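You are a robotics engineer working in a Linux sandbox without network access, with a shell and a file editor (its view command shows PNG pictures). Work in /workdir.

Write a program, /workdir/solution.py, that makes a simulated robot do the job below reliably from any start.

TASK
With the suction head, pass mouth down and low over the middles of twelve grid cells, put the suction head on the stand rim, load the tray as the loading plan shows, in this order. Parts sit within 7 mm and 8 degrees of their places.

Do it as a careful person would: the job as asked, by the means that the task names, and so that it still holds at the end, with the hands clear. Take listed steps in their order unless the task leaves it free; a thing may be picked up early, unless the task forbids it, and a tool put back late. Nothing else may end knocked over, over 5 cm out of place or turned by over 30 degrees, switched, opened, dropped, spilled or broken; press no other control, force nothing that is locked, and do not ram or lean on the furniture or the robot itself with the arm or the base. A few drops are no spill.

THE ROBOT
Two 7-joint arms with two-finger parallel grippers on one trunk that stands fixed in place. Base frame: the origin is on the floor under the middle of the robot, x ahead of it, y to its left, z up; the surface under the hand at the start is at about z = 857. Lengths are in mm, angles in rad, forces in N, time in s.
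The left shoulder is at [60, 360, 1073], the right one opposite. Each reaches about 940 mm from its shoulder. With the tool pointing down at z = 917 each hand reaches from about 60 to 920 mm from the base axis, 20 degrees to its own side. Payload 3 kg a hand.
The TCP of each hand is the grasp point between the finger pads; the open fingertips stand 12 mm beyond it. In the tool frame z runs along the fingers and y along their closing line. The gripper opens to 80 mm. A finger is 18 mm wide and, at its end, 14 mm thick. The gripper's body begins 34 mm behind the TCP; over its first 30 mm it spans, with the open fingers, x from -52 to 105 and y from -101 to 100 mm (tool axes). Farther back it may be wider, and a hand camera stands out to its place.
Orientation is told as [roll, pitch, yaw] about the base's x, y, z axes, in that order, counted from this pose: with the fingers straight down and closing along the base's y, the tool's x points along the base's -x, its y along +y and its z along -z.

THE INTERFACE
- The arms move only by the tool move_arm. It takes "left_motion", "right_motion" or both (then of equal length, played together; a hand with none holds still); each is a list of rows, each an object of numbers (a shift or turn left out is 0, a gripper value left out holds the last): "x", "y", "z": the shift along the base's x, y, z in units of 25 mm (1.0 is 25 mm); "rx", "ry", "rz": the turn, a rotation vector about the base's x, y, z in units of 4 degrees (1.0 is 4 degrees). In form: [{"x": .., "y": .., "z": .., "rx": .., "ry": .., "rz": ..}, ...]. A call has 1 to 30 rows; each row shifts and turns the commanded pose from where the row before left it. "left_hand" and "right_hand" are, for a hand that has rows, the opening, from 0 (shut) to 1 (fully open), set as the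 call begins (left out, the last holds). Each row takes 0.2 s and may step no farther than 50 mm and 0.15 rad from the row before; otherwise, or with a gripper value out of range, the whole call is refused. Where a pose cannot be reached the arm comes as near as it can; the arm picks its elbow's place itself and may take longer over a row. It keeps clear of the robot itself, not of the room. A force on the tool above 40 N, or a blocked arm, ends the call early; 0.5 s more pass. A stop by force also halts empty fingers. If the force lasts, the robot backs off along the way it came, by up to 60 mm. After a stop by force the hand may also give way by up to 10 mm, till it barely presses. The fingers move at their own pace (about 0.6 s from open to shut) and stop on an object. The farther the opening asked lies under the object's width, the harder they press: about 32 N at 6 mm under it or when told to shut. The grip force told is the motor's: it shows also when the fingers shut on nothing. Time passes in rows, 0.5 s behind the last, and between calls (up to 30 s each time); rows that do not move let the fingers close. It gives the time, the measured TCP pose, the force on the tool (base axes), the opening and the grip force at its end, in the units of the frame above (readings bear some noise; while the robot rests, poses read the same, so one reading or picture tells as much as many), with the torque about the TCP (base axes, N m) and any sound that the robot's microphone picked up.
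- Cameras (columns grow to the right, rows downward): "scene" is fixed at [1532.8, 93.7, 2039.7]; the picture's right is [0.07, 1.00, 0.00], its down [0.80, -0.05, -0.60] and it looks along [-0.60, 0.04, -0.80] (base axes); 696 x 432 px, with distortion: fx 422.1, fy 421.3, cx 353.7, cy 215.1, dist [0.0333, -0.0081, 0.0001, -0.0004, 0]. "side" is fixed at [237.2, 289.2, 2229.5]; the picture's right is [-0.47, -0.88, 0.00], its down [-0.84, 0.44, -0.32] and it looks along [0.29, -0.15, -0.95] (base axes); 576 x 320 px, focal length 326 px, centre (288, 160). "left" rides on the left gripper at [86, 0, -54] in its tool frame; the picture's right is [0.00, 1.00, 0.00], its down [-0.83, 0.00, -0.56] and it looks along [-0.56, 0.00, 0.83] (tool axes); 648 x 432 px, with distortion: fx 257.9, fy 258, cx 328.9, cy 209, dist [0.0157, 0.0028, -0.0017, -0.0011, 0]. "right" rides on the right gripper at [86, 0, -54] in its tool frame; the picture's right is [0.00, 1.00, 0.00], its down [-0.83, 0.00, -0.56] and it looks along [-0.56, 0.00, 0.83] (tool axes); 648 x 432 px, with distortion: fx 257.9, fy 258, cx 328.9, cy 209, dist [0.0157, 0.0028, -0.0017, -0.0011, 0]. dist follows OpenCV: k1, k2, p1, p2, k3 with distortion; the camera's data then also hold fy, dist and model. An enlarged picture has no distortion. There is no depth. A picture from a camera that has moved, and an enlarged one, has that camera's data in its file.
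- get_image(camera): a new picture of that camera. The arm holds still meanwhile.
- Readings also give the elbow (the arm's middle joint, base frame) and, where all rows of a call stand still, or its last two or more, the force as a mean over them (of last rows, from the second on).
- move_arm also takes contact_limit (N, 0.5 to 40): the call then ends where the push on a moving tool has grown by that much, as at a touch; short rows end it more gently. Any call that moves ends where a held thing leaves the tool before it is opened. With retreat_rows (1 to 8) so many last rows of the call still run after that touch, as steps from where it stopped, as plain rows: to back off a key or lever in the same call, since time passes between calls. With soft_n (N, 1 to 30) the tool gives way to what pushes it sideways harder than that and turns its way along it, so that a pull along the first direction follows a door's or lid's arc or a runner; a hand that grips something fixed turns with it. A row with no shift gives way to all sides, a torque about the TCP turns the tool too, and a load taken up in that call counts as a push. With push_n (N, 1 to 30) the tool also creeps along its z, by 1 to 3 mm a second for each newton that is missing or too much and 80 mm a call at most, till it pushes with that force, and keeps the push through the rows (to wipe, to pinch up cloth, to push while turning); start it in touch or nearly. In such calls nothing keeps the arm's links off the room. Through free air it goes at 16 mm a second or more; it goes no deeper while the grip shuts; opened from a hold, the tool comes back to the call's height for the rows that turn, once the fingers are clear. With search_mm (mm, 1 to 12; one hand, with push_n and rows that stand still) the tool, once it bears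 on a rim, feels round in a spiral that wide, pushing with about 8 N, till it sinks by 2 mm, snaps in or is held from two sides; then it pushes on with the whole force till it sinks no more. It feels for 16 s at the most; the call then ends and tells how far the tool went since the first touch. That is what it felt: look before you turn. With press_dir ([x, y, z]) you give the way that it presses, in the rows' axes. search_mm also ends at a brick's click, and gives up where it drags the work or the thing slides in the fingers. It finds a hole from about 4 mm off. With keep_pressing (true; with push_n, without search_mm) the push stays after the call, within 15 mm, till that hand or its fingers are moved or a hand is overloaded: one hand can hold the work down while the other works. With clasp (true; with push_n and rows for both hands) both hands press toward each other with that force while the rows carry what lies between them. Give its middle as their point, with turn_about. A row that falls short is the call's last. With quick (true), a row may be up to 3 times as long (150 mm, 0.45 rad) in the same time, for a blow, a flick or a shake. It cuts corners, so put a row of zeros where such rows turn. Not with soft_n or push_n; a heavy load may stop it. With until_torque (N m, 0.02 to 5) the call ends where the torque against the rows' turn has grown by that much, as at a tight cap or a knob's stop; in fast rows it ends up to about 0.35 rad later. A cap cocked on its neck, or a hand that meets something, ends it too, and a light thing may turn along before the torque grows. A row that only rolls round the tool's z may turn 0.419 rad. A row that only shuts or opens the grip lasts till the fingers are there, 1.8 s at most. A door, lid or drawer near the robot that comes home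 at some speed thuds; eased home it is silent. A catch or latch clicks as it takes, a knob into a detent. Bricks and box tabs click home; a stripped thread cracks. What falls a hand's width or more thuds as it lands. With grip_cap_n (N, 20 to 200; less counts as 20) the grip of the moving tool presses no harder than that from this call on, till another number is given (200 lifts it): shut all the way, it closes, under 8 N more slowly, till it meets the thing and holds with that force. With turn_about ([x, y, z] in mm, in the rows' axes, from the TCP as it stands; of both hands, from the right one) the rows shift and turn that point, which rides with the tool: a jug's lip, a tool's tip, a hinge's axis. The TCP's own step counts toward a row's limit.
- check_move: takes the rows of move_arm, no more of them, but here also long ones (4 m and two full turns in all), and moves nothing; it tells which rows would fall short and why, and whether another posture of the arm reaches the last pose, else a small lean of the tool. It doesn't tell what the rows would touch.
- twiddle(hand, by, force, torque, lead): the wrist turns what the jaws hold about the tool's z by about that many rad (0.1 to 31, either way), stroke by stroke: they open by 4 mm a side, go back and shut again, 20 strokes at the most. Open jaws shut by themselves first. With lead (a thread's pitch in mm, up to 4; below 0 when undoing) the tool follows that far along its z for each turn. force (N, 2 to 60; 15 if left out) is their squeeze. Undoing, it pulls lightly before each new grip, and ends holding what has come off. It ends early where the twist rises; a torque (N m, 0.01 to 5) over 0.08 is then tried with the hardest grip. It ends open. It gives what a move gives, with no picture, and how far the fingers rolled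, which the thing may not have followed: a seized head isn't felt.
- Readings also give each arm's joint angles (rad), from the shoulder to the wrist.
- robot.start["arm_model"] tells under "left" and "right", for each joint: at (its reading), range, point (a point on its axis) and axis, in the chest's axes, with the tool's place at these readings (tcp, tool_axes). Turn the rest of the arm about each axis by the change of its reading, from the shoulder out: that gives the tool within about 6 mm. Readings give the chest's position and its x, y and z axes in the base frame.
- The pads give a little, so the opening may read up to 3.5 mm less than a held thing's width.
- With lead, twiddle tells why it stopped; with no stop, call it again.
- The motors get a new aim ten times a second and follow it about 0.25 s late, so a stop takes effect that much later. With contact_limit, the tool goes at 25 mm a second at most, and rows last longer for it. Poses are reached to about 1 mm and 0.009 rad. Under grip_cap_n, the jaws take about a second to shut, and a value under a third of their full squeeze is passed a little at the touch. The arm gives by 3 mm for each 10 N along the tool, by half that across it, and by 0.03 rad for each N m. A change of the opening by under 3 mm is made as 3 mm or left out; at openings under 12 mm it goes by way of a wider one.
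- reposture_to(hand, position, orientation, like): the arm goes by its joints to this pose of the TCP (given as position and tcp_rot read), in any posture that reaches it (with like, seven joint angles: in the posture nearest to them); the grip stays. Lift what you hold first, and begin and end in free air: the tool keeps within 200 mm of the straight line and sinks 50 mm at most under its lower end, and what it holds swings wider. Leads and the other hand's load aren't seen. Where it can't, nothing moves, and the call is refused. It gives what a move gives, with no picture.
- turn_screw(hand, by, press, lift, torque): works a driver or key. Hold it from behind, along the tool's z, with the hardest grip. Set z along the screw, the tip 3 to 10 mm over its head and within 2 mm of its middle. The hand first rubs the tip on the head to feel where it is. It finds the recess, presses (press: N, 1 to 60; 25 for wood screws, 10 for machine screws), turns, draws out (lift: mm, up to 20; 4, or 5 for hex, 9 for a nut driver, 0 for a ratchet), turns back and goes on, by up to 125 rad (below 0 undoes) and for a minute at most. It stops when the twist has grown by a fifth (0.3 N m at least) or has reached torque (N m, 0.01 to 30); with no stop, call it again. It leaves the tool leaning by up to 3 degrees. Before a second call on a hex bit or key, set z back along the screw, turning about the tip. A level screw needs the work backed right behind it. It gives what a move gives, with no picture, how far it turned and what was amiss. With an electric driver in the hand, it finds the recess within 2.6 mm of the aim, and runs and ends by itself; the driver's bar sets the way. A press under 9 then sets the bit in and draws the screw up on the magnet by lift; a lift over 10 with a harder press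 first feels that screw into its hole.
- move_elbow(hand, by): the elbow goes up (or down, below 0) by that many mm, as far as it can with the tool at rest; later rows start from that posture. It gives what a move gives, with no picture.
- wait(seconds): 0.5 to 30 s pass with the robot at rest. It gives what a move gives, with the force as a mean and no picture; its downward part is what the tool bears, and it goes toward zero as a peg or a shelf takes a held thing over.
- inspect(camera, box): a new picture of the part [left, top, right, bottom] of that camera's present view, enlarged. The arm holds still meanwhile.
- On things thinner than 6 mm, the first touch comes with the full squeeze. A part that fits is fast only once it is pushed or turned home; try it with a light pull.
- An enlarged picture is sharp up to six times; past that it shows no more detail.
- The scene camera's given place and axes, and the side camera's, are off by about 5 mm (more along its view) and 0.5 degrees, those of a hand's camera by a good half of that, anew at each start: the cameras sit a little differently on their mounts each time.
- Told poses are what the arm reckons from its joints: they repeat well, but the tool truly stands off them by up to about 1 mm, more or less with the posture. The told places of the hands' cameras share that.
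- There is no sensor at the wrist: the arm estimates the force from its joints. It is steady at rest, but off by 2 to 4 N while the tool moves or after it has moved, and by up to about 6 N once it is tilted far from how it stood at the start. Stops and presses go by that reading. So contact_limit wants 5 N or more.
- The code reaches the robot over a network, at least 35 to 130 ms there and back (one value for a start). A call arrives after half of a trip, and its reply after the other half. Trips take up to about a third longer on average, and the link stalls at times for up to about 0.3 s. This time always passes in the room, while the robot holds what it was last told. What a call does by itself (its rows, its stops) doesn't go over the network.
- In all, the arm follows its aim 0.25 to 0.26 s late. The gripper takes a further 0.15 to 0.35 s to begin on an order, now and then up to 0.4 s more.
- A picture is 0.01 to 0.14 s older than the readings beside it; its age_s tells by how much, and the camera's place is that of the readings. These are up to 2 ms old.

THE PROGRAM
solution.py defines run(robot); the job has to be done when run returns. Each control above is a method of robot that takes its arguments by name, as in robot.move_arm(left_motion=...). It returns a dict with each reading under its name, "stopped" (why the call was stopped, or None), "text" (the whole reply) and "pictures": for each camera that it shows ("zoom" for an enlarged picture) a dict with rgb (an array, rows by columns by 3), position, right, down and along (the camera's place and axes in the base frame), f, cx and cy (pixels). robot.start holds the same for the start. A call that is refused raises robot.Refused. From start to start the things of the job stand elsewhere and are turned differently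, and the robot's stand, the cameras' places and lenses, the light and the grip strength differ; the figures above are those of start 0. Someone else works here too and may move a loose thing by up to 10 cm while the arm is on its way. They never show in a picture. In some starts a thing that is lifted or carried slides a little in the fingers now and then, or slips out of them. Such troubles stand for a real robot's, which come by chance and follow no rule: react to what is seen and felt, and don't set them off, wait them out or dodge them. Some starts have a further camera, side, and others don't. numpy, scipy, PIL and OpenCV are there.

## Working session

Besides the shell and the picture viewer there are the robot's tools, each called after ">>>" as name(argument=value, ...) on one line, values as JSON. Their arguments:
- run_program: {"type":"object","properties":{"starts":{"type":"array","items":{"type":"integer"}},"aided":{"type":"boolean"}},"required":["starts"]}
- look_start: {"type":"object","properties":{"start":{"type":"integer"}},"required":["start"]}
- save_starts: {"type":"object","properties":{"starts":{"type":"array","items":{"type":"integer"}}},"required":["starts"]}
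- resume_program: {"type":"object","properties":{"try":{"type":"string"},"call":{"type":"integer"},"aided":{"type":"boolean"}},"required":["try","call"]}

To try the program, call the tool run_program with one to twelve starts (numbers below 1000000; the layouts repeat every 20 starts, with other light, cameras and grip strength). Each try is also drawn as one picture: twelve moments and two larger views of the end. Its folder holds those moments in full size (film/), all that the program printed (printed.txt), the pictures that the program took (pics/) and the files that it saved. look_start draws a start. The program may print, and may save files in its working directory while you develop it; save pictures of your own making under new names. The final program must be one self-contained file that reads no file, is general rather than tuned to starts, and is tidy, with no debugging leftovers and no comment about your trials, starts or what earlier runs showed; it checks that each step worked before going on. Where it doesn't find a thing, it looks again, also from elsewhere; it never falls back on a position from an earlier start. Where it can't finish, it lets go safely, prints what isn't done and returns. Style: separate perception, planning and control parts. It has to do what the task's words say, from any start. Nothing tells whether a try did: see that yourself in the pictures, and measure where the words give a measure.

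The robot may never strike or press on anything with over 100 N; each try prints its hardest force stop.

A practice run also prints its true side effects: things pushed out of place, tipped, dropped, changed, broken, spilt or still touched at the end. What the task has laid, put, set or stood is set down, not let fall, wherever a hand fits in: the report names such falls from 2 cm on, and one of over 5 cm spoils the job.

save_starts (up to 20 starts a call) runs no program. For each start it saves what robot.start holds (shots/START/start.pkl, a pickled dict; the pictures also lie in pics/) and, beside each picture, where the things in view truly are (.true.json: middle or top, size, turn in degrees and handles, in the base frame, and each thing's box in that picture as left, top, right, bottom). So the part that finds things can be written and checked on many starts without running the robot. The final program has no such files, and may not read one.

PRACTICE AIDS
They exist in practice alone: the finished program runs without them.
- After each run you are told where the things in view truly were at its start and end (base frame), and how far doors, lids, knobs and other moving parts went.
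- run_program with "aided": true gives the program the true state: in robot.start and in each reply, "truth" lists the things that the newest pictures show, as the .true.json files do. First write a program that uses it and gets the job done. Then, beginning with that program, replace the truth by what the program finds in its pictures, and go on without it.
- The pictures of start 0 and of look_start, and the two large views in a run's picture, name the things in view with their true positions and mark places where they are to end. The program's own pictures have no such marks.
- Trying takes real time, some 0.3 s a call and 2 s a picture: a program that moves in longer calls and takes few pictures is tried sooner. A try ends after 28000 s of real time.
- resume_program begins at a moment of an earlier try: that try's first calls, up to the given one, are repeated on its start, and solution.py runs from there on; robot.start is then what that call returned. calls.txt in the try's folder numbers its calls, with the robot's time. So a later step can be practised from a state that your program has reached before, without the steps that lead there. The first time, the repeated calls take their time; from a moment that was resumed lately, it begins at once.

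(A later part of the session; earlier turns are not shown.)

View /workdir/v/a.png

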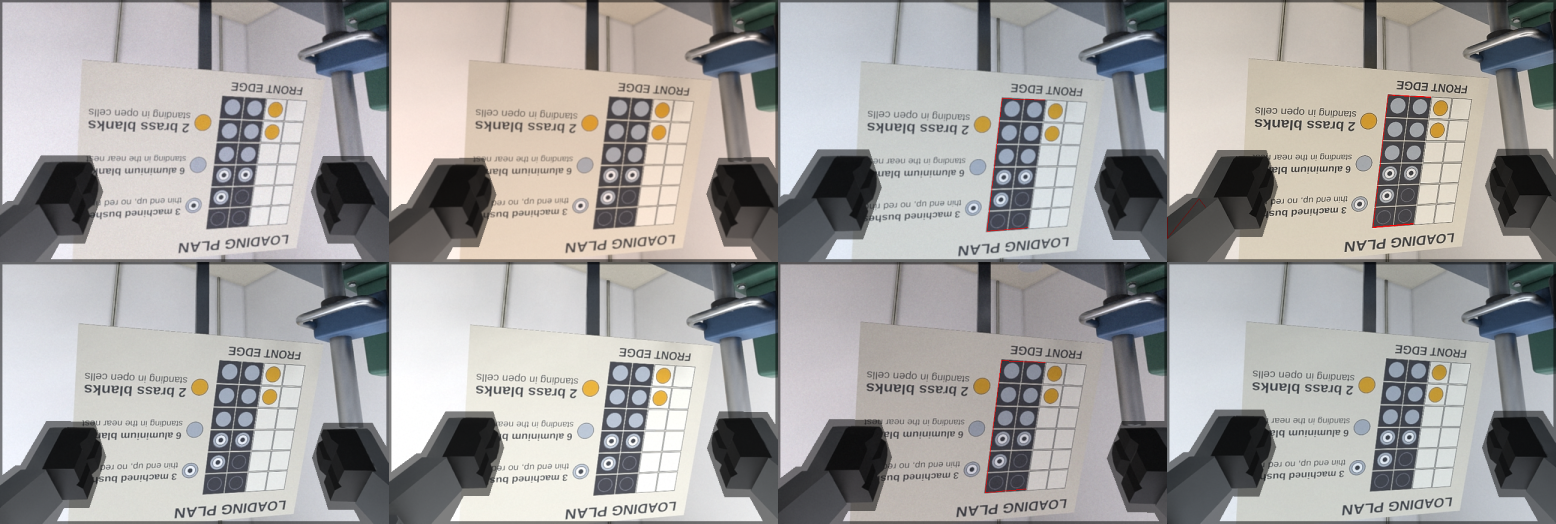

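View /workdir/v/b.png

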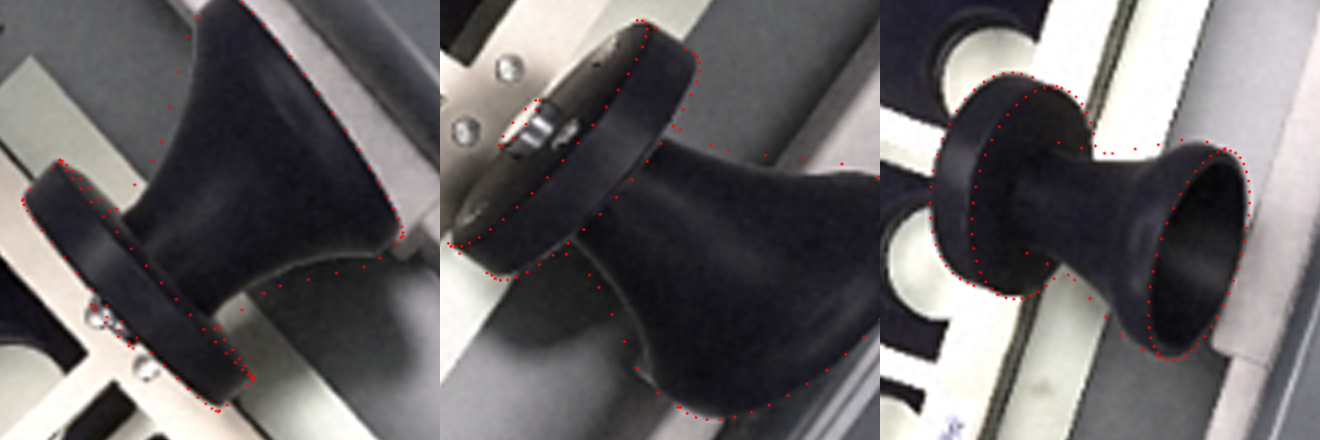

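```bash
cd /workdir; ls; wc -l src/*; cat src/a_base.py src/b_station.py
```

```text
body.py
cal0.pkl
dev.py
devlib.py
mon.py
pics
runs
shots
solution.py
src
start0
survey_body.py
t1.py
t10.py
t11.py
t12.py
t13.py
t14.py
t2.py
t2b.py
t3.py
t4.py
t5.py
t6.py
t7.py
t8.py
t9.py
tools_m.py
v
   83 src/a_base.py
  143 src/b_station.py
  156 src/c_view.py
  115 src/d_tray.py
  173 src/e_parts.py
   53 src/f_plan.py
  159 src/g_motion.py
   98 src/i_arm.py
  980 total
"""Sweeps a cell grid with a suction head, then loads the tray after its plan.

Lengths are in mm and angles in rad, in the robot's base frame unless said otherwise.
"""
from collections import Counter
from dataclasses import dataclass, replace

import cv2
import numpy as np
from scipy import ndimage, sparse
from scipy.sparse.csgraph import dijkstra
from scipy.spatial.transform import Rotation

UP = np.array([0.0, 0.0, 1.0])


class Trouble(Exception):
    """A step could not be done."""


# =============================================================================
# Geometry
# =============================================================================

def vec(*values):
    return np.array(values, float)


def length(v):
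    return np.linalg.norm(v, axis=-1)


def unit(v):
    return v / np.maximum(length(v), 1e-9)[..., None]


def dot(a, b):
    return (a * b).sum(-1)


def turn(rotvec):
    return Rotation.from_rotvec(rotvec).as_matrix()


def level(azimuth):
    """The horizontal unit vector with this bearing."""
    return np.stack([np.cos(azimuth), np.sin(azimuth), np.zeros_like(azimuth)], -1)


def bearing(v):
    return np.arctan2(v[..., 1], v[..., 0])


def lattice(*axes):
    """All combinations of the given values, one in each row."""
    return np.stack(np.meshgrid(*axes, indexing="ij"), -1).reshape(-1, len(axes)).astype(float)


def at_height(point, z):
    return vec(point[0], point[1], z)


def tool_axes(azimuth, tilt):
    """Axes (columns) of a tool that leans by tilt towards azimuth, its camera on that side."""
    azimuth, tilt = np.broadcast_arrays(np.asarray(azimuth, float), np.asarray(tilt, float))
    ahead, cos, sin = level(azimuth), np.cos(tilt)[..., None], np.sin(tilt)[..., None]
    return np.stack([cos * ahead + sin * UP, np.cross(ahead, UP), sin * ahead - cos * UP], -1)


@dataclass
class Pose:
    """A tool pose with a level closing line. The azimuth runs on past a full turn."""
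    point: np.ndarray
    azimuth: float
    tilt: float

    @property
    def axes(self):
        return tool_axes(self.azimuth, self.tilt)

    def shifted(self, by):
        return replace(self, point=self.point + by)

# =============================================================================
# What is known beforehand: the gripper, the parts, the tray and its station
# =============================================================================

# One finger in the tool frame, y counted from the face of its pad.
FINGER_PIECES = (lattice((-10, 10), (-1, 15.5), (-7, 11.5)),
                 np.r_[lattice((-10, 10), (7, 17), (-5,)), lattice((-12, 12), (11, 28), (-25,))],
                 lattice((-12, 12), (2, 28), (-25, -38)))
PAD_EDGES = np.array([[(8.55, 9.55, -3), (8.55, 9.4, 8)], [(6, 8.1, -5.4), (-6, 8.1, -5.4)],
                      [(8.55, 3, 10.1), (8.55, 8.5, 10.1)], [(-8.5, 3, -5.4), (-8.5, 7, -5.4)]])
FULL_GAP = 80.0


@dataclass(frozen=True)
class Shape:
    """A turned thing. Profile and rings (its sharp edges) are (radius, height over its foot)."""
    profile: tuple
    rings: tuple
    grip_width: float
    grip_depth: float
    reversible: bool = False

    @property
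    def height(self):
        return self.profile[-1][1]

    @property
    def radius(self):
        return max(radius for radius, _ in self.profile)


BLANK = Shape(profile=((17.5, 0), (17.5, 59.4), (17.4, 60)), rings=((17.5, 0.5), (17.4, 59.6)),
              grip_width=35, grip_depth=2, reversible=True)
BUSH = Shape(profile=((17.5, 0), (17.5, 36), (13, 39), (13, 57.4), (12.9, 58)),
             rings=((17.5, 0.5), (17.5, 36), (12.9, 57.6), (5, 58)), grip_width=26, grip_depth=4)
HEAD = Shape(profile=((28.5, 0), (28.5, 9), (17, 31), (15, 47.9), (28.5, 48), (28.5, 59), (28.2, 60)),
             rings=((28.5, 0), (28.5, 48), (28.3, 59.5), (6, 64.5)), grip_width=57, grip_depth=3)
SHAPES = {"aluminium blank": BLANK, "brass blank": BLANK, "bush": BUSH, "ringed bush": BUSH,
          "suction head": HEAD}


@dataclass(eq=False)
class Part:
    kind: str
    top: np.ndarray
    axis: np.ndarray

    @property
    def shape(self):
        return SHAPES[self.kind]

    @property
    def foot(self):
        return self.top - self.shape.height * self.axis

    @property
    def middle(self):
        return (self.top + self.foot) / 2

    @property
    def lean(self):
        return np.arccos(np.clip(self.axis[2], -1, 1))


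# The station is drawn in the tray's frame: origin on top of the grid's middle, x away from
# the robot. Cells are (row from the front edge, column from the left).
CELLS = [(row, column) for row in range(6) for column in range(4)]
NEST_CELLS = [cell for cell in CELLS if cell[1] >= 2]
CELL_PITCH, CELL_HALF = vec(65.84, 64.39), vec(28.7, 28.5)
HOLE_PITCH, HOLE_RADIUS = vec(67.45, 65.0), 18.6
FLOOR, NEST, RIM, BENCH, CARRIER = -45.0, -35.0, 20.0, 30.0, 43.0      # heights
# Areas are (x from, x to, y from, y to); boxes add (z from, z to).
GRID_AREA = (-224, 224, -145, 147)
WELL_AREA = (-335, 330, -230, 230)
WELL_FLOOR_AREA = (-272, 250, -230, 230)
RIM_AREAS = ((-335, 400, -315, -230), (-335, 400, 230, 315))
BENCH_AREAS = ((-560, -335, -1000, 1000), (-560, 0, 315, 1000), (0, 110, 365, 1000),
               (-560, -228, -1000, -315), (-560, 115, -1000, -600))
BLANK_AREA, BUSH_AREA = (-480, 130, 290, 720), (-540, 10, -840, -520)
HEAD_AREA = (-330, 200, -330, 150)
SPARE_AREA = (-500, -385, -520, 260)                                   # bare bench
HEAD_REST = vec(48, -273, RIM)
PLAN_BOARD = vec(215, 700, 235)
FURNITURE = np.array([(-215, 15, 635, 815, 0, 75),                     # gauge: base
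                      (-170, 25, 638, 790, 125, 245),                  # gauge: dial and handle
                      (-70, 5, 680, 760, 0, 335),                      # gauge: column
                      (130, 330, 430, 940, 90, 420),                   # plan board
                      (-130, 80, -940, -708, 0, 115),                  # deburrer
                      (-55, 90, -712, -598, 0, 95),                    # socket
                      (-395, -150, -990, -800, 0, 58)], float)         # scale


def inside(points, area, margin=0.0):
    x, y = points[..., 0], points[..., 1]
    return ((x > area[0] + margin) & (x < area[1] - margin)
            & (y > area[2] + margin) & (y < area[3] - margin))


@dataclass
class Tray:
    """Where the grid is, and how far its two loose nest plates sit off their places."""
    centre: np.ndarray
    yaw: float
    nests: np.ndarray

    @classmethod
    def from_numbers(cls, numbers):
        return cls(numbers[:3], numbers[3] / 1000, numbers[4:8].reshape(2, 2))

    @property
    def numbers(self):
        return np.r_[self.centre, self.yaw * 1000, self.nests.ravel()]

    @property
    def axes(self):
        return turn(self.yaw * UP)

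    def world(self, points):
        return self.centre + points @ self.axes.T

    def local(self, points):
        return (points - self.centre) @ self.axes

    def middles(self, cells):
        rows, columns = np.array(cells).T
        return self.world(np.c_[np.c_[rows - 2.5, 1.5 - columns] * CELL_PITCH, 0 * rows])

    def holes(self, cells):
        rows, columns = np.array(cells).T
        plates = np.c_[3 * (rows // 3) - 1.5, 0 * rows - 1] * CELL_PITCH + self.nests[rows // 3]
        within = np.c_[rows % 3 - 1, 2.5 - columns] * HOLE_PITCH
        return self.world(np.c_[plates + within, 0 * rows + FLOOR])

    def seat(self, cell):
        """Where the foot of a part belongs in this cell."""
        return self.holes([cell])[0] if cell in NEST_CELLS else self.middles([cell])[0] + FLOOR * UP

    def open_above(self, points, margin):
        """Whether the grid has an opening over these points."""
        local = self.local(points)[..., :2]
        off = (local % CELL_PITCH) - CELL_PITCH / 2
        return (abs(off) < CELL_HALF - margin).all(-1) & (abs(local) < CELL_PITCH * (3, 2)).all(-1)
```

```bash
cd /workdir; cat src/c_view.py src/d_tray.py
```

```text
# =============================================================================
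# Perception: pictures and their edges
# =============================================================================

CAMERA_POINT = vec(86, 0, -53.5)                      # the hand camera in the tool frame
CAMERA_AXES = np.array([[0, 1, 0], [-0.8268, 0, -0.5625], [-0.5625, 0, 0.8268]]).T


def sample(image, pixels, interpolation=cv2.INTER_LINEAR):
    """The image's values at any array of pixel positions; zero outside it."""
    flat = pixels.reshape(-1, 2).astype(np.float32)
    padded = np.pad(flat, ((0, -len(flat) % 512), (0, 0))).reshape(-1, 512, 2)
    values = cv2.remap(image, padded, None, interpolation).reshape(-1, *image.shape[2:])
    return values[:len(flat)].reshape(pixels.shape[:-1] + image.shape[2:])


def blurred(image, sigma):
    return cv2.GaussianBlur(image, (0, 0), sigma)


def slopes(image):
    return [cv2.Scharr(image, -1, *way, scale=1 / 32) for way in ((1, 0), (0, 1))]


class Camera:
    """A hand camera at one moment: its lens, its place, and the tool that it rides on."""

    def __init__(self, picture, error):
        self.focal = vec(picture["f"], picture.get("fy", picture["f"]))
        self.centre = vec(picture["cx"], picture["cy"]) - 0.5
        self.dist = picture.get("dist", (0, 0, 0, 0, 0))
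        told = np.array([picture[k] for k in ("right", "down", "along")], float).T
        self.told = Rotation.from_matrix(told).as_matrix(), vec(*picture["position"])
        self.tool_axes = self.told[0] @ CAMERA_AXES.T
        self.tool_point = self.told[1] - self.tool_axes @ CAMERA_POINT
        self.mount(error)

    def mount(self, error):
        """Corrects the told place by a turn (mrad) and a shift, both in the camera's axes."""
        self.axes = self.told[0] @ turn(error[:3] / 1000)
        self.origin = self.told[1] + self.told[0] @ error[3:]

    def project(self, points):
        local = (points - self.origin) @ self.axes
        x, y = np.clip(np.moveaxis(local[..., :2] / np.maximum(local[..., 2:], 1e-3), -1, 0), -3, 3)
        k1, k2, p1, p2, k3 = self.dist
        r2 = x * x + y * y
        radial = 1 + r2 * (k1 + r2 * (k2 + r2 * k3))
        bent = np.stack([x * radial + 2 * p1 * x * y + p2 * (r2 + 2 * x * x),
                         y * radial + 2 * p2 * x * y + p1 * (r2 + 2 * y * y)], -1)
        return np.where(local[..., 2:] > 10, bent * self.focal + self.centre, -1e4)

    def from_tool(self, points):
        return self.tool_point + points @ self.tool_axes.T


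class View(Camera):
    """A picture with its edges, and a mask of where the hand does not hide the scene."""

    def __init__(self, picture, error, gap):
        super().__init__(picture, error)
        self.gap = gap
        self.rgb = np.asarray(picture["rgb"], np.float32)
        fine = blurred(self.rgb, 0.9)
        self.slopes = slopes(fine)
        du, dv = slopes(fine - blurred(self.rgb, 3.0))
        energy = dot(du, du) + dot(dv, dv)
        self.noise = np.sqrt(np.percentile(energy, 30)) + 0.05
        scale = np.maximum(energy, 1.3 * blurred(energy, 2.0)) + (2.5 * self.noise) ** 2
        # The edges' direction as a doubled angle, of about unit length on a crisp edge.
        self.grains = {0: np.dstack([dot(du, du) - dot(dv, dv), 2 * dot(du, dv)]) / scale[..., None]}
        self.mask_hand()

    def mask_hand(self):
        self.clear = np.zeros(self.rgb.shape[:2], np.float32)
        self.clear[4:-4, 4:-4] = 1
        for side in (-1, 1):
            for piece in FINGER_PIECES:
                self.hide(self.from_tool((piece + vec(0, self.gap / 2, 0)) * vec(1, side, 1)))
        self.hide(self.from_tool(lattice((-30, 32), (-60, 60), (-35, -40))))

    def hide(self, points):
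        hull = cv2.convexHull(self.project(points).round().astype(np.int32))
        cv2.fillConvexPoly(self.clear, hull, 0.0)

    def sees(self, points):
        return sample(self.clear, self.project(points)) > 0.5

    def trace(self, points, tangents):
        """The pixels of points on a line, and the line's normals in the picture."""
        pixels = self.project(points)
        along = unit(self.project(points + tangents) - pixels)
        return pixels, along[..., ::-1] * vec(1, -1)

    def grain(self, slack):
        """The edges' directions, smeared by about this many pixels."""
        slack = round(2 * slack) / 2
        if slack not in self.grains:
            self.grains[slack] = blurred(self.grains[0], slack) * float(np.hypot(1, slack))
        return self.grains[slack]

    def support(self, points, tangents, slack=0.0):
        """How well (0 to 1) the picture shows an edge at each point, and whether it is in view."""
        pixels, normals = self.trace(points, tangents)
        c, s = np.moveaxis(sample(self.grain(slack), pixels), -1, 0)
        u, v = np.moveaxis(normals, -1, 0)
        agreement = c * (u * u - v * v) + 2 * s * u * v
        return np.clip(2 * agreement - np.hypot(c, s), 0, 1), sample(self.clear, pixels) > 0.5

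    def find_edges(self, points, tangents, reach, polarity=0):
        """Looks across a line for its edge, within reach (mm). With polarity 1, only for one
        that is brighter to the left of the line. Gives pixels, normals and weights."""
        pixels, normals = self.trace(points, tangents)
        span = 1.0 + reach * self.focal[0] / length(points - self.origin)
        steps = np.linspace(-1, 1, 41)
        probes = pixels[:, None] + normals[:, None] * (span[:, None] * steps)[..., None]
        du, dv = (sample(slope, probes, cv2.INTER_CUBIC) for slope in self.slopes)
        u, v = normals[:, None, :1], normals[:, None, 1:]
        across, along = du * u + dv * v, du * v - dv * u
        strength = polarity * across.sum(-1) / np.sqrt(3) if polarity else length(across)
        peak = (strength >= np.roll(strength, 1, 1)) & (strength >= np.roll(strength, -1, 1))
        peak &= (strength > 2.5 * length(along)) & (abs(steps) < 1)
        worth = np.where(peak, np.maximum(strength - 2 * self.noise, 0), 0)
        best = (np.sqrt(worth) * (1 - 0.6 * steps ** 2)).argmax(1)
        rows = np.arange(len(points))
        return probes[rows, best], normals, worth[rows, best] / (worth[rows, best] + 3 * self.noise)


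def fit_edges(model, guess, prior, spread, reaches):
    """Adjusts a model's numbers till its lines lie on the pictures' edges.

    model(numbers) lists (view, points, tangents, usable, polarity); prior and spread tell
    what is known of the numbers beforehand. Gives the numbers, and for each entry of the
    list the share of its usable points that found their edge.
    """
    numbers, spread = np.array(guess, float), np.asarray(spread, float)
    for reach in reaches:
        lines = model(numbers)
        found = [view.find_edges(points, tangents, reach, polarity) for view, points, tangents, _, polarity in lines]
        pixels, normals, weights = (np.concatenate(part) for part in zip(*found))
        weights = weights * np.concatenate([line[3] for line in lines])

        def offsets(entries):
            return dot(np.concatenate([view.project(points) for view, points, *_ in entries]) - pixels, normals)

        base = offsets(lines)
        gains = np.stack([(offsets(model(numbers + 0.01 * probe)) - base) / 0.01 for probe in np.diag(spread)], 1)
        change = np.zeros(len(numbers))
        for tolerance in np.geomspace(1 + reach, 0.4 + reach / 4, 6):
            trust = (weights / 0.7) ** 2 / (1 + ((base + gains @ change) / tolerance) ** 2) ** 1.5
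            change = -np.linalg.solve(gains.T @ (trust[:, None] * gains) + np.eye(len(numbers)),
                                      gains.T @ (trust * base) + (numbers - prior) / spread)
        numbers = numbers + change * spread
    fitting = np.split((weights > 0.2) & (abs(base + gains @ change) < 1.2), np.cumsum([len(f[0]) for f in found]))
    return numbers, [fits.sum() / max(line[3].sum(), 1) for fits, line in zip(fitting, lines)]

# =============================================================================
# Perception: the cameras' mounts and the tray
# =============================================================================

MOUNT_SPREAD = vec(6, 6, 6, 3, 3, 4)


def pad_lines(view):
    """Points and tangents on the finger pads' edges."""
    ends = np.concatenate([(PAD_EDGES + vec(0, view.gap / 2, 0)) * vec(1, side, 1) for side in (1, -1)])
    points = np.linspace(ends[:, 0], ends[:, 1], 10, axis=1).reshape(-1, 3)
    tangents = np.repeat(unit(ends[:, 1] - ends[:, 0]), 10, 0)
    return view.from_tool(points), tangents @ view.tool_axes.T


def rough_mount(view):
    """The camera's shift on its mount, from where it sees its own fingers."""
    points, tangents = pad_lines(view)
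    across = np.arange(-8, 8.1, 0.7)
    shifts = lattice(across, across, np.arange(-12, 12.1, 1.5))
    support, _ = view.support(points - (shifts @ view.axes.T)[:, None], tangents, slack=1.0)
    return np.r_[0, 0, 0, shifts[support.mean(1).argmax()]]


def floor_map(view, xs, ys, z, image):
    """The image laid out on a level plane, zero where the view does not show it."""
    pixels = view.project(lattice(xs, ys, (z,))).reshape(len(xs), len(ys), 2)
    return sample(image, pixels) * sample(view.clear, pixels)


def rough_trays(views, step=4.0):
    """Likely trays, the best first: bright bars over dark plates with bright holes."""
    xs, ys = np.arange(300, 1300, step), np.arange(-700, 700, step)
    near = lattice(np.arange(-60, 61) * step, np.arange(-60, 61) * step, (0,)).reshape(121, 121, 3)
    darkness = []
    for view in views:
        grey = blurred(view.rgb.mean(-1), 0.7)
        darkness.append(np.clip(1.6 - grey / (0.4 * np.median(grey)), 0, 1).astype(np.float32))
    found = []
    for z in np.arange(780.0, 901, 15):
        upper, lower = (sum(floor_map(view, xs, ys, height, dark - 0.3) for view, dark in zip(views, darkness))
                        for height in (z, z + NEST - 4))
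        for yaw in np.radians(np.arange(-9, 10, 3)):
            tray = Tray(np.zeros(3), yaw, np.zeros((2, 2)))
            local = tray.local(near)
            plates = inside(local, (-197, 197, -126, -2))
            bars = inside(local, (-205, 205, -135, 5)) & ~tray.open_above(near, -1)
            holes = length(near[:, :, None, :2] - tray.holes(NEST_CELLS)[:, :2]).min(-1) < 15
            around = inside(local, (-220, 220, -150, 120)) & ~inside(local, (-202, 202, -131, 3))
            score = sum(cv2.filter2D(plane, -1, kernel.astype(np.float32), borderType=cv2.BORDER_CONSTANT)
                        for plane, kernel in ((upper, 0.3 * plates - 1.3 * bars),
                                              (lower, 1.0 * plates - 2.5 * holes - 0.5 * around)))
            i, j = np.unravel_index(score.argmax(), score.shape)
            found.append((score[i, j], replace(tray, centre=vec(xs[i], ys[j], z))))
    return [tray for _, tray in sorted(found, key=lambda pair: -pair[0])]


def tray_lines(view, tray, filled=()):
    """The edges of the bars over the nests and of the nests' empty holes, for fit_edges."""
    normals = np.repeat(level(np.arange(4) * np.pi / 2), 5, 0)
    tangents = np.cross(UP, normals)
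    square = normals * np.r_[CELL_HALF, 0] + tangents * np.tile(np.linspace(-20, 20, 5), 4)[:, None]
    bars = (tray.middles(NEST_CELLS)[:, None] + square @ tray.axes.T).reshape(-1, 3)
    to_bar = np.tile(normals @ tray.axes.T, (len(NEST_CELLS), 1))
    sight = view.origin - bars
    bars_seen = (dot(sight, to_bar) > -0.15 * sight[:, 2]) & view.sees(bars)

    outward = np.tile(level(np.arange(24) * np.pi / 12), (len(NEST_CELLS), 1))
    holes = np.repeat(tray.holes(NEST_CELLS), 24, 0) + HOLE_RADIUS * outward
    near_side = dot(view.origin - holes, outward) > 0          # there the upper edge hides the lower
    holes = holes + np.outer(near_side, (NEST - 2 - FLOOR) * UP)
    sight = view.origin - holes
    at_grid = holes + sight * (tray.centre[2] - holes[:, 2:]) / sight[:, 2:]
    empty = np.repeat([cell not in filled for cell in NEST_CELLS], 24)
    holes_seen = empty & tray.open_above(at_grid, 2) & view.sees(holes) & (unit(sight)[:, 2] > 0.7)
    return [(view, bars, np.cross(to_bar, UP), bars_seen, 1),
            (view, holes, np.cross(UP, outward), holes_seen, 1)]


def measure_tray(views, tray, filled=(), spread=(3, 3, 1, 4, 1, 1, 1, 1), reaches=(3, 1.5, 1)):
    """The tray as these views show it, and the share of its edges that were found."""
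    def model(numbers):
        return [line for view in views for line in tray_lines(view, Tray.from_numbers(numbers), filled)]

    numbers, shares = fit_edges(model, tray.numbers, tray.numbers, spread, reaches)
    return Tray.from_numbers(numbers), np.mean(shares)


def find_tray(views):
    fits = [measure_tray(views, tray, spread=(20, 20, 20, 50, 1, 1, 1, 1), reaches=(8, 5, 3, 1.5))
            for tray in rough_trays(views)[:3]]
    tray, share = max(fits, key=lambda pair: pair[1])
    return tray if share > 0.45 else None


def calibrate(views, mount, tray):
    """Fits one camera's mount and the tray to views of the tray and of the fingers.
    Each view may be off a little on its own, as the arm's told pose is."""
    def model(numbers):
        lines = []
        for view, slip in zip(views, numbers[14:].reshape(-1, 3)):
            view.mount(numbers[:6])
            lines.append((view, *pad_lines(view), np.ones(80, bool), 0))
            lines += tray_lines(view, Tray.from_numbers(numbers[6:14] + np.r_[slip, np.zeros(5)]))
        return lines

    slips = np.zeros(3 * len(views))
    spread = np.r_[MOUNT_SPREAD, 10, 10, 10, 30, 2, 2, 2, 2, slips + 0.3]
    numbers, shares = fit_edges(model, np.r_[mount, tray.numbers, slips],
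                                np.r_[np.zeros(6), tray.numbers, slips], spread, (3, 2, 1, 0.7))
    pads, bars, holes = np.reshape(shares, (-1, 3)).mean(0)
    if min(pads, bars, holes) < 0.5:
        raise Trouble("the fingers and the tray do not fit the pictures")
    return numbers[:6], Tray.from_numbers(numbers[6:14])
```

```bash
cd /workdir; cat src/e_parts.py src/f_plan.py
```

```text
# =============================================================================
# Perception: parts
# =============================================================================

def crosswise(axes):
    """Two unit vectors square to each axis and to each other."""
    first = unit(np.cross(axes, vec(0.62, 0.45, 0.64)))
    return first, np.cross(axes, first)


def ring(radius, height):
    """Points and tangents of a circle about the z axis."""
    outward = level(np.linspace(0, 2 * np.pi, max(10, int(1.6 * radius)), endpoint=False))
    return radius * outward + height * UP, np.cross(UP, outward)


def outline(shape, tops, axes, eye):
    """Points and tangents of the edges of a shape at many places, and which the eye can see."""
    frames = np.stack([*crosswise(axes), axes], 1)
    feet = tops - shape.height * axes
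    eyes = (frames @ (eye - feet)[..., None])[..., 0]
    rings = [np.concatenate(part) for part in zip(*(ring(*r) for r in shape.rings))]
    points, tangents = ([np.broadcast_to(part, (len(tops), *part.shape))] for part in rings)
    seen = [np.ones(points[0].shape[:2], bool)]
    for (r0, h0), (r1, h1) in zip(shape.profile, shape.profile[1:]):
        if h1 - h0 < 6:
            continue
        slope = (r1 - r0) / (h1 - h0)
        heights = np.linspace(h0 + 2, h1 - 2, int((h1 - h0) / 4.5))[:, None]
        grazing = (r0 + (eyes[:, 2] - h0) * slope) / (length(eyes[:, :2]) + 1e-6)
        for side in (1, -1):
            outward = level(bearing(eyes) + side * np.arccos(np.clip(grazing, -0.9, 0.9)))[:, None]
            points.append((r0 + (heights - h0) * slope) * outward + heights * UP)
            tangents.append(np.broadcast_to(UP + slope * outward, points[-1].shape))
            seen.append(np.broadcast_to(abs(grazing[:, None]) < 0.8, points[-1].shape[:2]))
    points, tangents, seen = (np.concatenate(part, 1) for part in (points, tangents, seen))
    to_eye = unit(eyes[:, None] - points)
    radii, heights = np.transpose(shape.profile)
    for distance in (2, 6, 14, 28, 45):
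        probe = points + distance * to_eye
        seen &= np.hypot(probe[..., 0], probe[..., 1]) > np.interp(probe[..., 2], heights, radii, 0, 0) - 0.3
    return feet[:, None] + points @ frames, tangents @ frames, seen


def evidence(views, shape, tops, axes, slack):
    """For a shape at many places: the edge support beyond chance, and the points in view."""
    total, count = np.zeros(len(tops)), np.zeros(len(tops))
    for view in views:
        for first in range(0, len(tops), 1000):
            some = slice(first, first + 1000)
            points, tangents, seen = outline(shape, tops[some], axes[some], view.origin)
            support, in_view = view.support(points, tangents, slack)
            total[some] += ((support - 0.1) * seen * in_view).sum(1)
            count[some] += (seen * in_view).sum(1)
    return total, count


def score(views, part):
    """How much of the part's outline the views show: 0 by chance, some 0.5 for a true one."""
    total, count = evidence(views, part.shape, part.top[None], part.axis[None], 0.5)
    return total[0] / (count[0] + 12)


def nudge(views, part, shift, lean, slack=1.0):
    """The best fit among scattered places round a part's, closing in round by round."""
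    scatter = np.random.default_rng(0).normal(size=(5, 300, 6))
    scatter[:, 0] = 0
    for draws, width in zip(scatter, (1, 1, 0.7, 0.45, 0.25)):
        tops = part.top + draws[:, :3] * width * shift
        axes = unit(part.axis + draws[:, 3:] * width * lean)
        best = evidence(views, part.shape, tops, axes, slack * width ** 0.5)[0].argmax()
        part = Part(part.kind, tops[best], axes[best])
    return part


def measure_part(views, part, prior=None, shift=(5, 5, 5), lean=0.1, reaches=(2.5, 1.5, 1)):
    """Lays the part's outline on the edges near it; shift and lean tell how sure the prior is."""
    prior = prior or part
    ways = np.array(crosswise(prior.axis))

    def part_of(numbers):
        return Part(part.kind, numbers[:3], unit(prior.axis + numbers[3:] @ ways))

    def model(numbers):
        guess, lines = part_of(numbers), []
        for view in views:
            points, tangents, seen = (a[0] for a in outline(part.shape, guess.top[None], guess.axis[None], view.origin))
            lines.append((view, points, tangents, seen & view.sees(points), 0))
        return lines

    start = np.r_[part.top, ways @ part.axis / max(part.axis @ prior.axis, 0.3)]
    numbers, _ = fit_edges(model, start, np.r_[prior.top, 0, 0], np.r_[shift, lean, lean], reaches)
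    return part_of(numbers)


def peaks(scores, count, size):
    """Flat indices of a table's highest local maxima."""
    tops = np.flatnonzero(scores == ndimage.maximum_filter(scores, size))
    return tops[np.argsort(-scores.flat[tops])[:count]]


def find_standing(views, kind, tray, area, floor, count, step=2.0):
    """Things of this kind's shape that stand at this height in this area, as (score, part)."""
    shape = SHAPES[kind]
    xs, ys = np.arange(*area[:2], step), np.arange(*area[2:], step)
    tops = tray.world(lattice(xs, ys, (floor + shape.height,)))
    rings = [ring(radius, height - shape.height) for radius, height in shape.rings if height > shape.height - 3]
    points, tangents = (np.concatenate(part) for part in zip(*rings))
    total, weight = 0.0, 0.5
    for view in views:
        shown, strength = view.sees(tops), np.zeros(len(tops))
        for some in np.array_split(np.flatnonzero(shown), shown.sum() // 8000 + 1):
            if len(some):
                support, in_view = view.support(tops[some, None] + points, tangents, slack=0.8)
                strength[some] = (support * in_view).sum(1) / (in_view.sum(1) + 3)
        total = total + ndimage.maximum_filter(strength.reshape(len(xs), len(ys)), 3)
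        weight = weight + shown.reshape(len(xs), len(ys))
    guesses = [Part(kind, top, UP) for top in tops[peaks(blurred(total / weight, 1.0), count, 11)]]
    return confirmed(views, guesses, vec(1.2, 1.2, 1.5), 0.07)


def find_lying(views, kind, tray, area, floor, count, step=6.0):
    """Things of this kind's shape that lie on their side at this height, as (score, part)."""
    shape = SHAPES[kind]
    xs, ys = np.arange(*area[:2], step), np.arange(*area[2:], step)
    middles = tray.world(lattice(xs, ys, (floor + shape.radius,)))
    axes = level(np.radians(np.arange(0, 180 if shape.reversible else 360, 18)))
    totals = np.array([evidence(views, shape, middles + axis * shape.height / 2, np.tile(axis, (len(middles), 1)), 2.5)[0]
                       for axis in axes])
    guesses = [Part(kind, middles[k] + axes[way] * shape.height / 2, axes[way])
               for k in peaks(totals.max(0).reshape(len(xs), len(ys)), count, 3)
               for way in np.argsort(-totals[:, k])[:2]]
    return confirmed(views, guesses, vec(2.5, 2.5, 3), 0.1)


def confirmed(views, guesses, shift, lean):
    """The guesses fitted to the views, as (score, part), the best first and none overlapping."""
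    fits, found = [], []
    for guess in guesses:
        near = [view for view in views if view.sees(np.array([guess.top, guess.foot])).any()]
        if near:
            part = measure_part(near, nudge(near, guess, shift, lean), guess, 3 * shift, 2 * lean)
            fits.append((score(near, part), part))
    for merit, part in sorted(fits, key=lambda pair: -pair[0]):
        if all(length(part.middle - other.middle) > 32 for _, other in found):
            found.append((merit, part))
    return found


def surface_colours(views, part, radius, heights):
    """Colours, with the light's cast taken out, on the sides of the part that face the cameras."""
    colours = []
    for view in views:
        sight = view.origin - part.top
        facing = unit(sight - (sight @ part.axis) * part.axis)
        if view.sees(part.top):
            angles = np.linspace(-0.8, 0.8, 7)[:, None]
            around = np.cos(angles) * facing + np.sin(angles) * np.cross(part.axis, facing)
            points = part.foot + heights[:, None, None] * part.axis + radius * around
            grey = np.median(view.rgb[::4, ::4] / (view.rgb[::4, ::4].mean(-1, keepdims=True) + 1), (0, 1))
            colours.append(sample(view.rgb, view.project(points)) / grey)
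    return np.reshape(colours, (-1, len(heights), 7, 3))


def yellowness(views, part):
    red, _, blue = surface_colours(views, part, 17.5, np.arange(25.0, 60, 5)).reshape(-1, 3).T
    return np.median((red - blue) / (red + blue + 10))


def redness(views, part):
    red, green, blue = np.moveaxis(surface_colours(views, part, 13, np.arange(42.0, 57)), -1, 0)
    return np.median((red - green) / (red + green + 10), -1).max()

# =============================================================================
# Perception: the loading plan
# =============================================================================

def nest_blocks(view):
    """Corners of dark blocks that may be the plan's nest columns: front left, front right,
    back right, back left, with the front edge lowest in the room."""
    grey = blurred(view.rgb.mean(-1), 0.8)
    upward = (UP @ view.axes)[:2]
    for darkness in (0.5, 0.62, 0.4):
        dark = cv2.morphologyEx(np.uint8(grey < darkness * np.median(grey)), cv2.MORPH_CLOSE, np.ones((3, 3)))
        for contour in cv2.findContours(dark, cv2.RETR_LIST, cv2.CHAIN_APPROX_SIMPLE)[0]:
            corners = cv2.approxPolyDP(cv2.convexHull(contour), 0.025 * cv2.arcLength(contour, True), True)[:, 0]
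            if len(corners) == 4 and 1500 < cv2.contourArea(corners) < 1.1 * cv2.contourArea(contour):
                corners = corners[np.argsort(corners @ upward)]
                rightward = upward[::-1] * vec(-1, 1)
                front, back = (pair[np.argsort(pair @ rightward)] for pair in (corners[:2], corners[2:]))
                if 2 < length(back[0] - front[0]) / length(front[1] - front[0]) < 4.5:
                    yield np.float32([*front, *back[::-1]])


def read_symbol(colours, paper):
    """What a cell of the plan shows, from its colours on rings round its middle."""
    centre, band, rim = np.median(colours, 1) / paper
    if min(band[0] - band[2], centre[0] - centre[2]) > 0.35:
        return "brass blank"
    if band.mean() - centre.mean() > 0.25 and band.mean() > rim.mean():
        return "bush"
    if 0.45 < centre.mean() < 0.95 and centre[2] > centre[0] + 0.05 and abs(centre - band).max() < 0.12:
        return "aluminium blank"
    return None if abs(centre - band).max() < 0.15 else "unreadable"


def read_plan(view):
    """The plan as {cell: kind of part}, or None if the view does not show all of it."""
    angles = level(np.linspace(0, 2 * np.pi, 16, endpoint=False))[:, :2]
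    rings = vec(0.04, 0.19, 0.32)[:, None, None] * angles
    middles = np.array(CELLS)[:, ::-1] + 0.5
    for corners in nest_blocks(view):
        warp = cv2.getPerspectiveTransform(np.float32([(2, 0), (4, 0), (4, 6), (2, 6)]), corners)

        def pixels(points):
            return cv2.perspectiveTransform(points.reshape(-1, 1, 2), warp).reshape(points.shape)

        spots = pixels(middles[:, None, None] + rings)
        paper = np.median(sample(view.rgb, pixels(lattice((0.15, 0.85), np.arange(6) + 0.15))), 0)
        if sample(view.clear, spots).min() < 0.5 or paper.mean() < 0.8 * np.median(view.rgb):
            continue
        symbols = [read_symbol(colours, paper) for colours in sample(view.rgb, spots)]
        if "unreadable" not in symbols and any(symbols):
            return {cell: kind for cell, kind in zip(CELLS, symbols) if kind}
    return None
```

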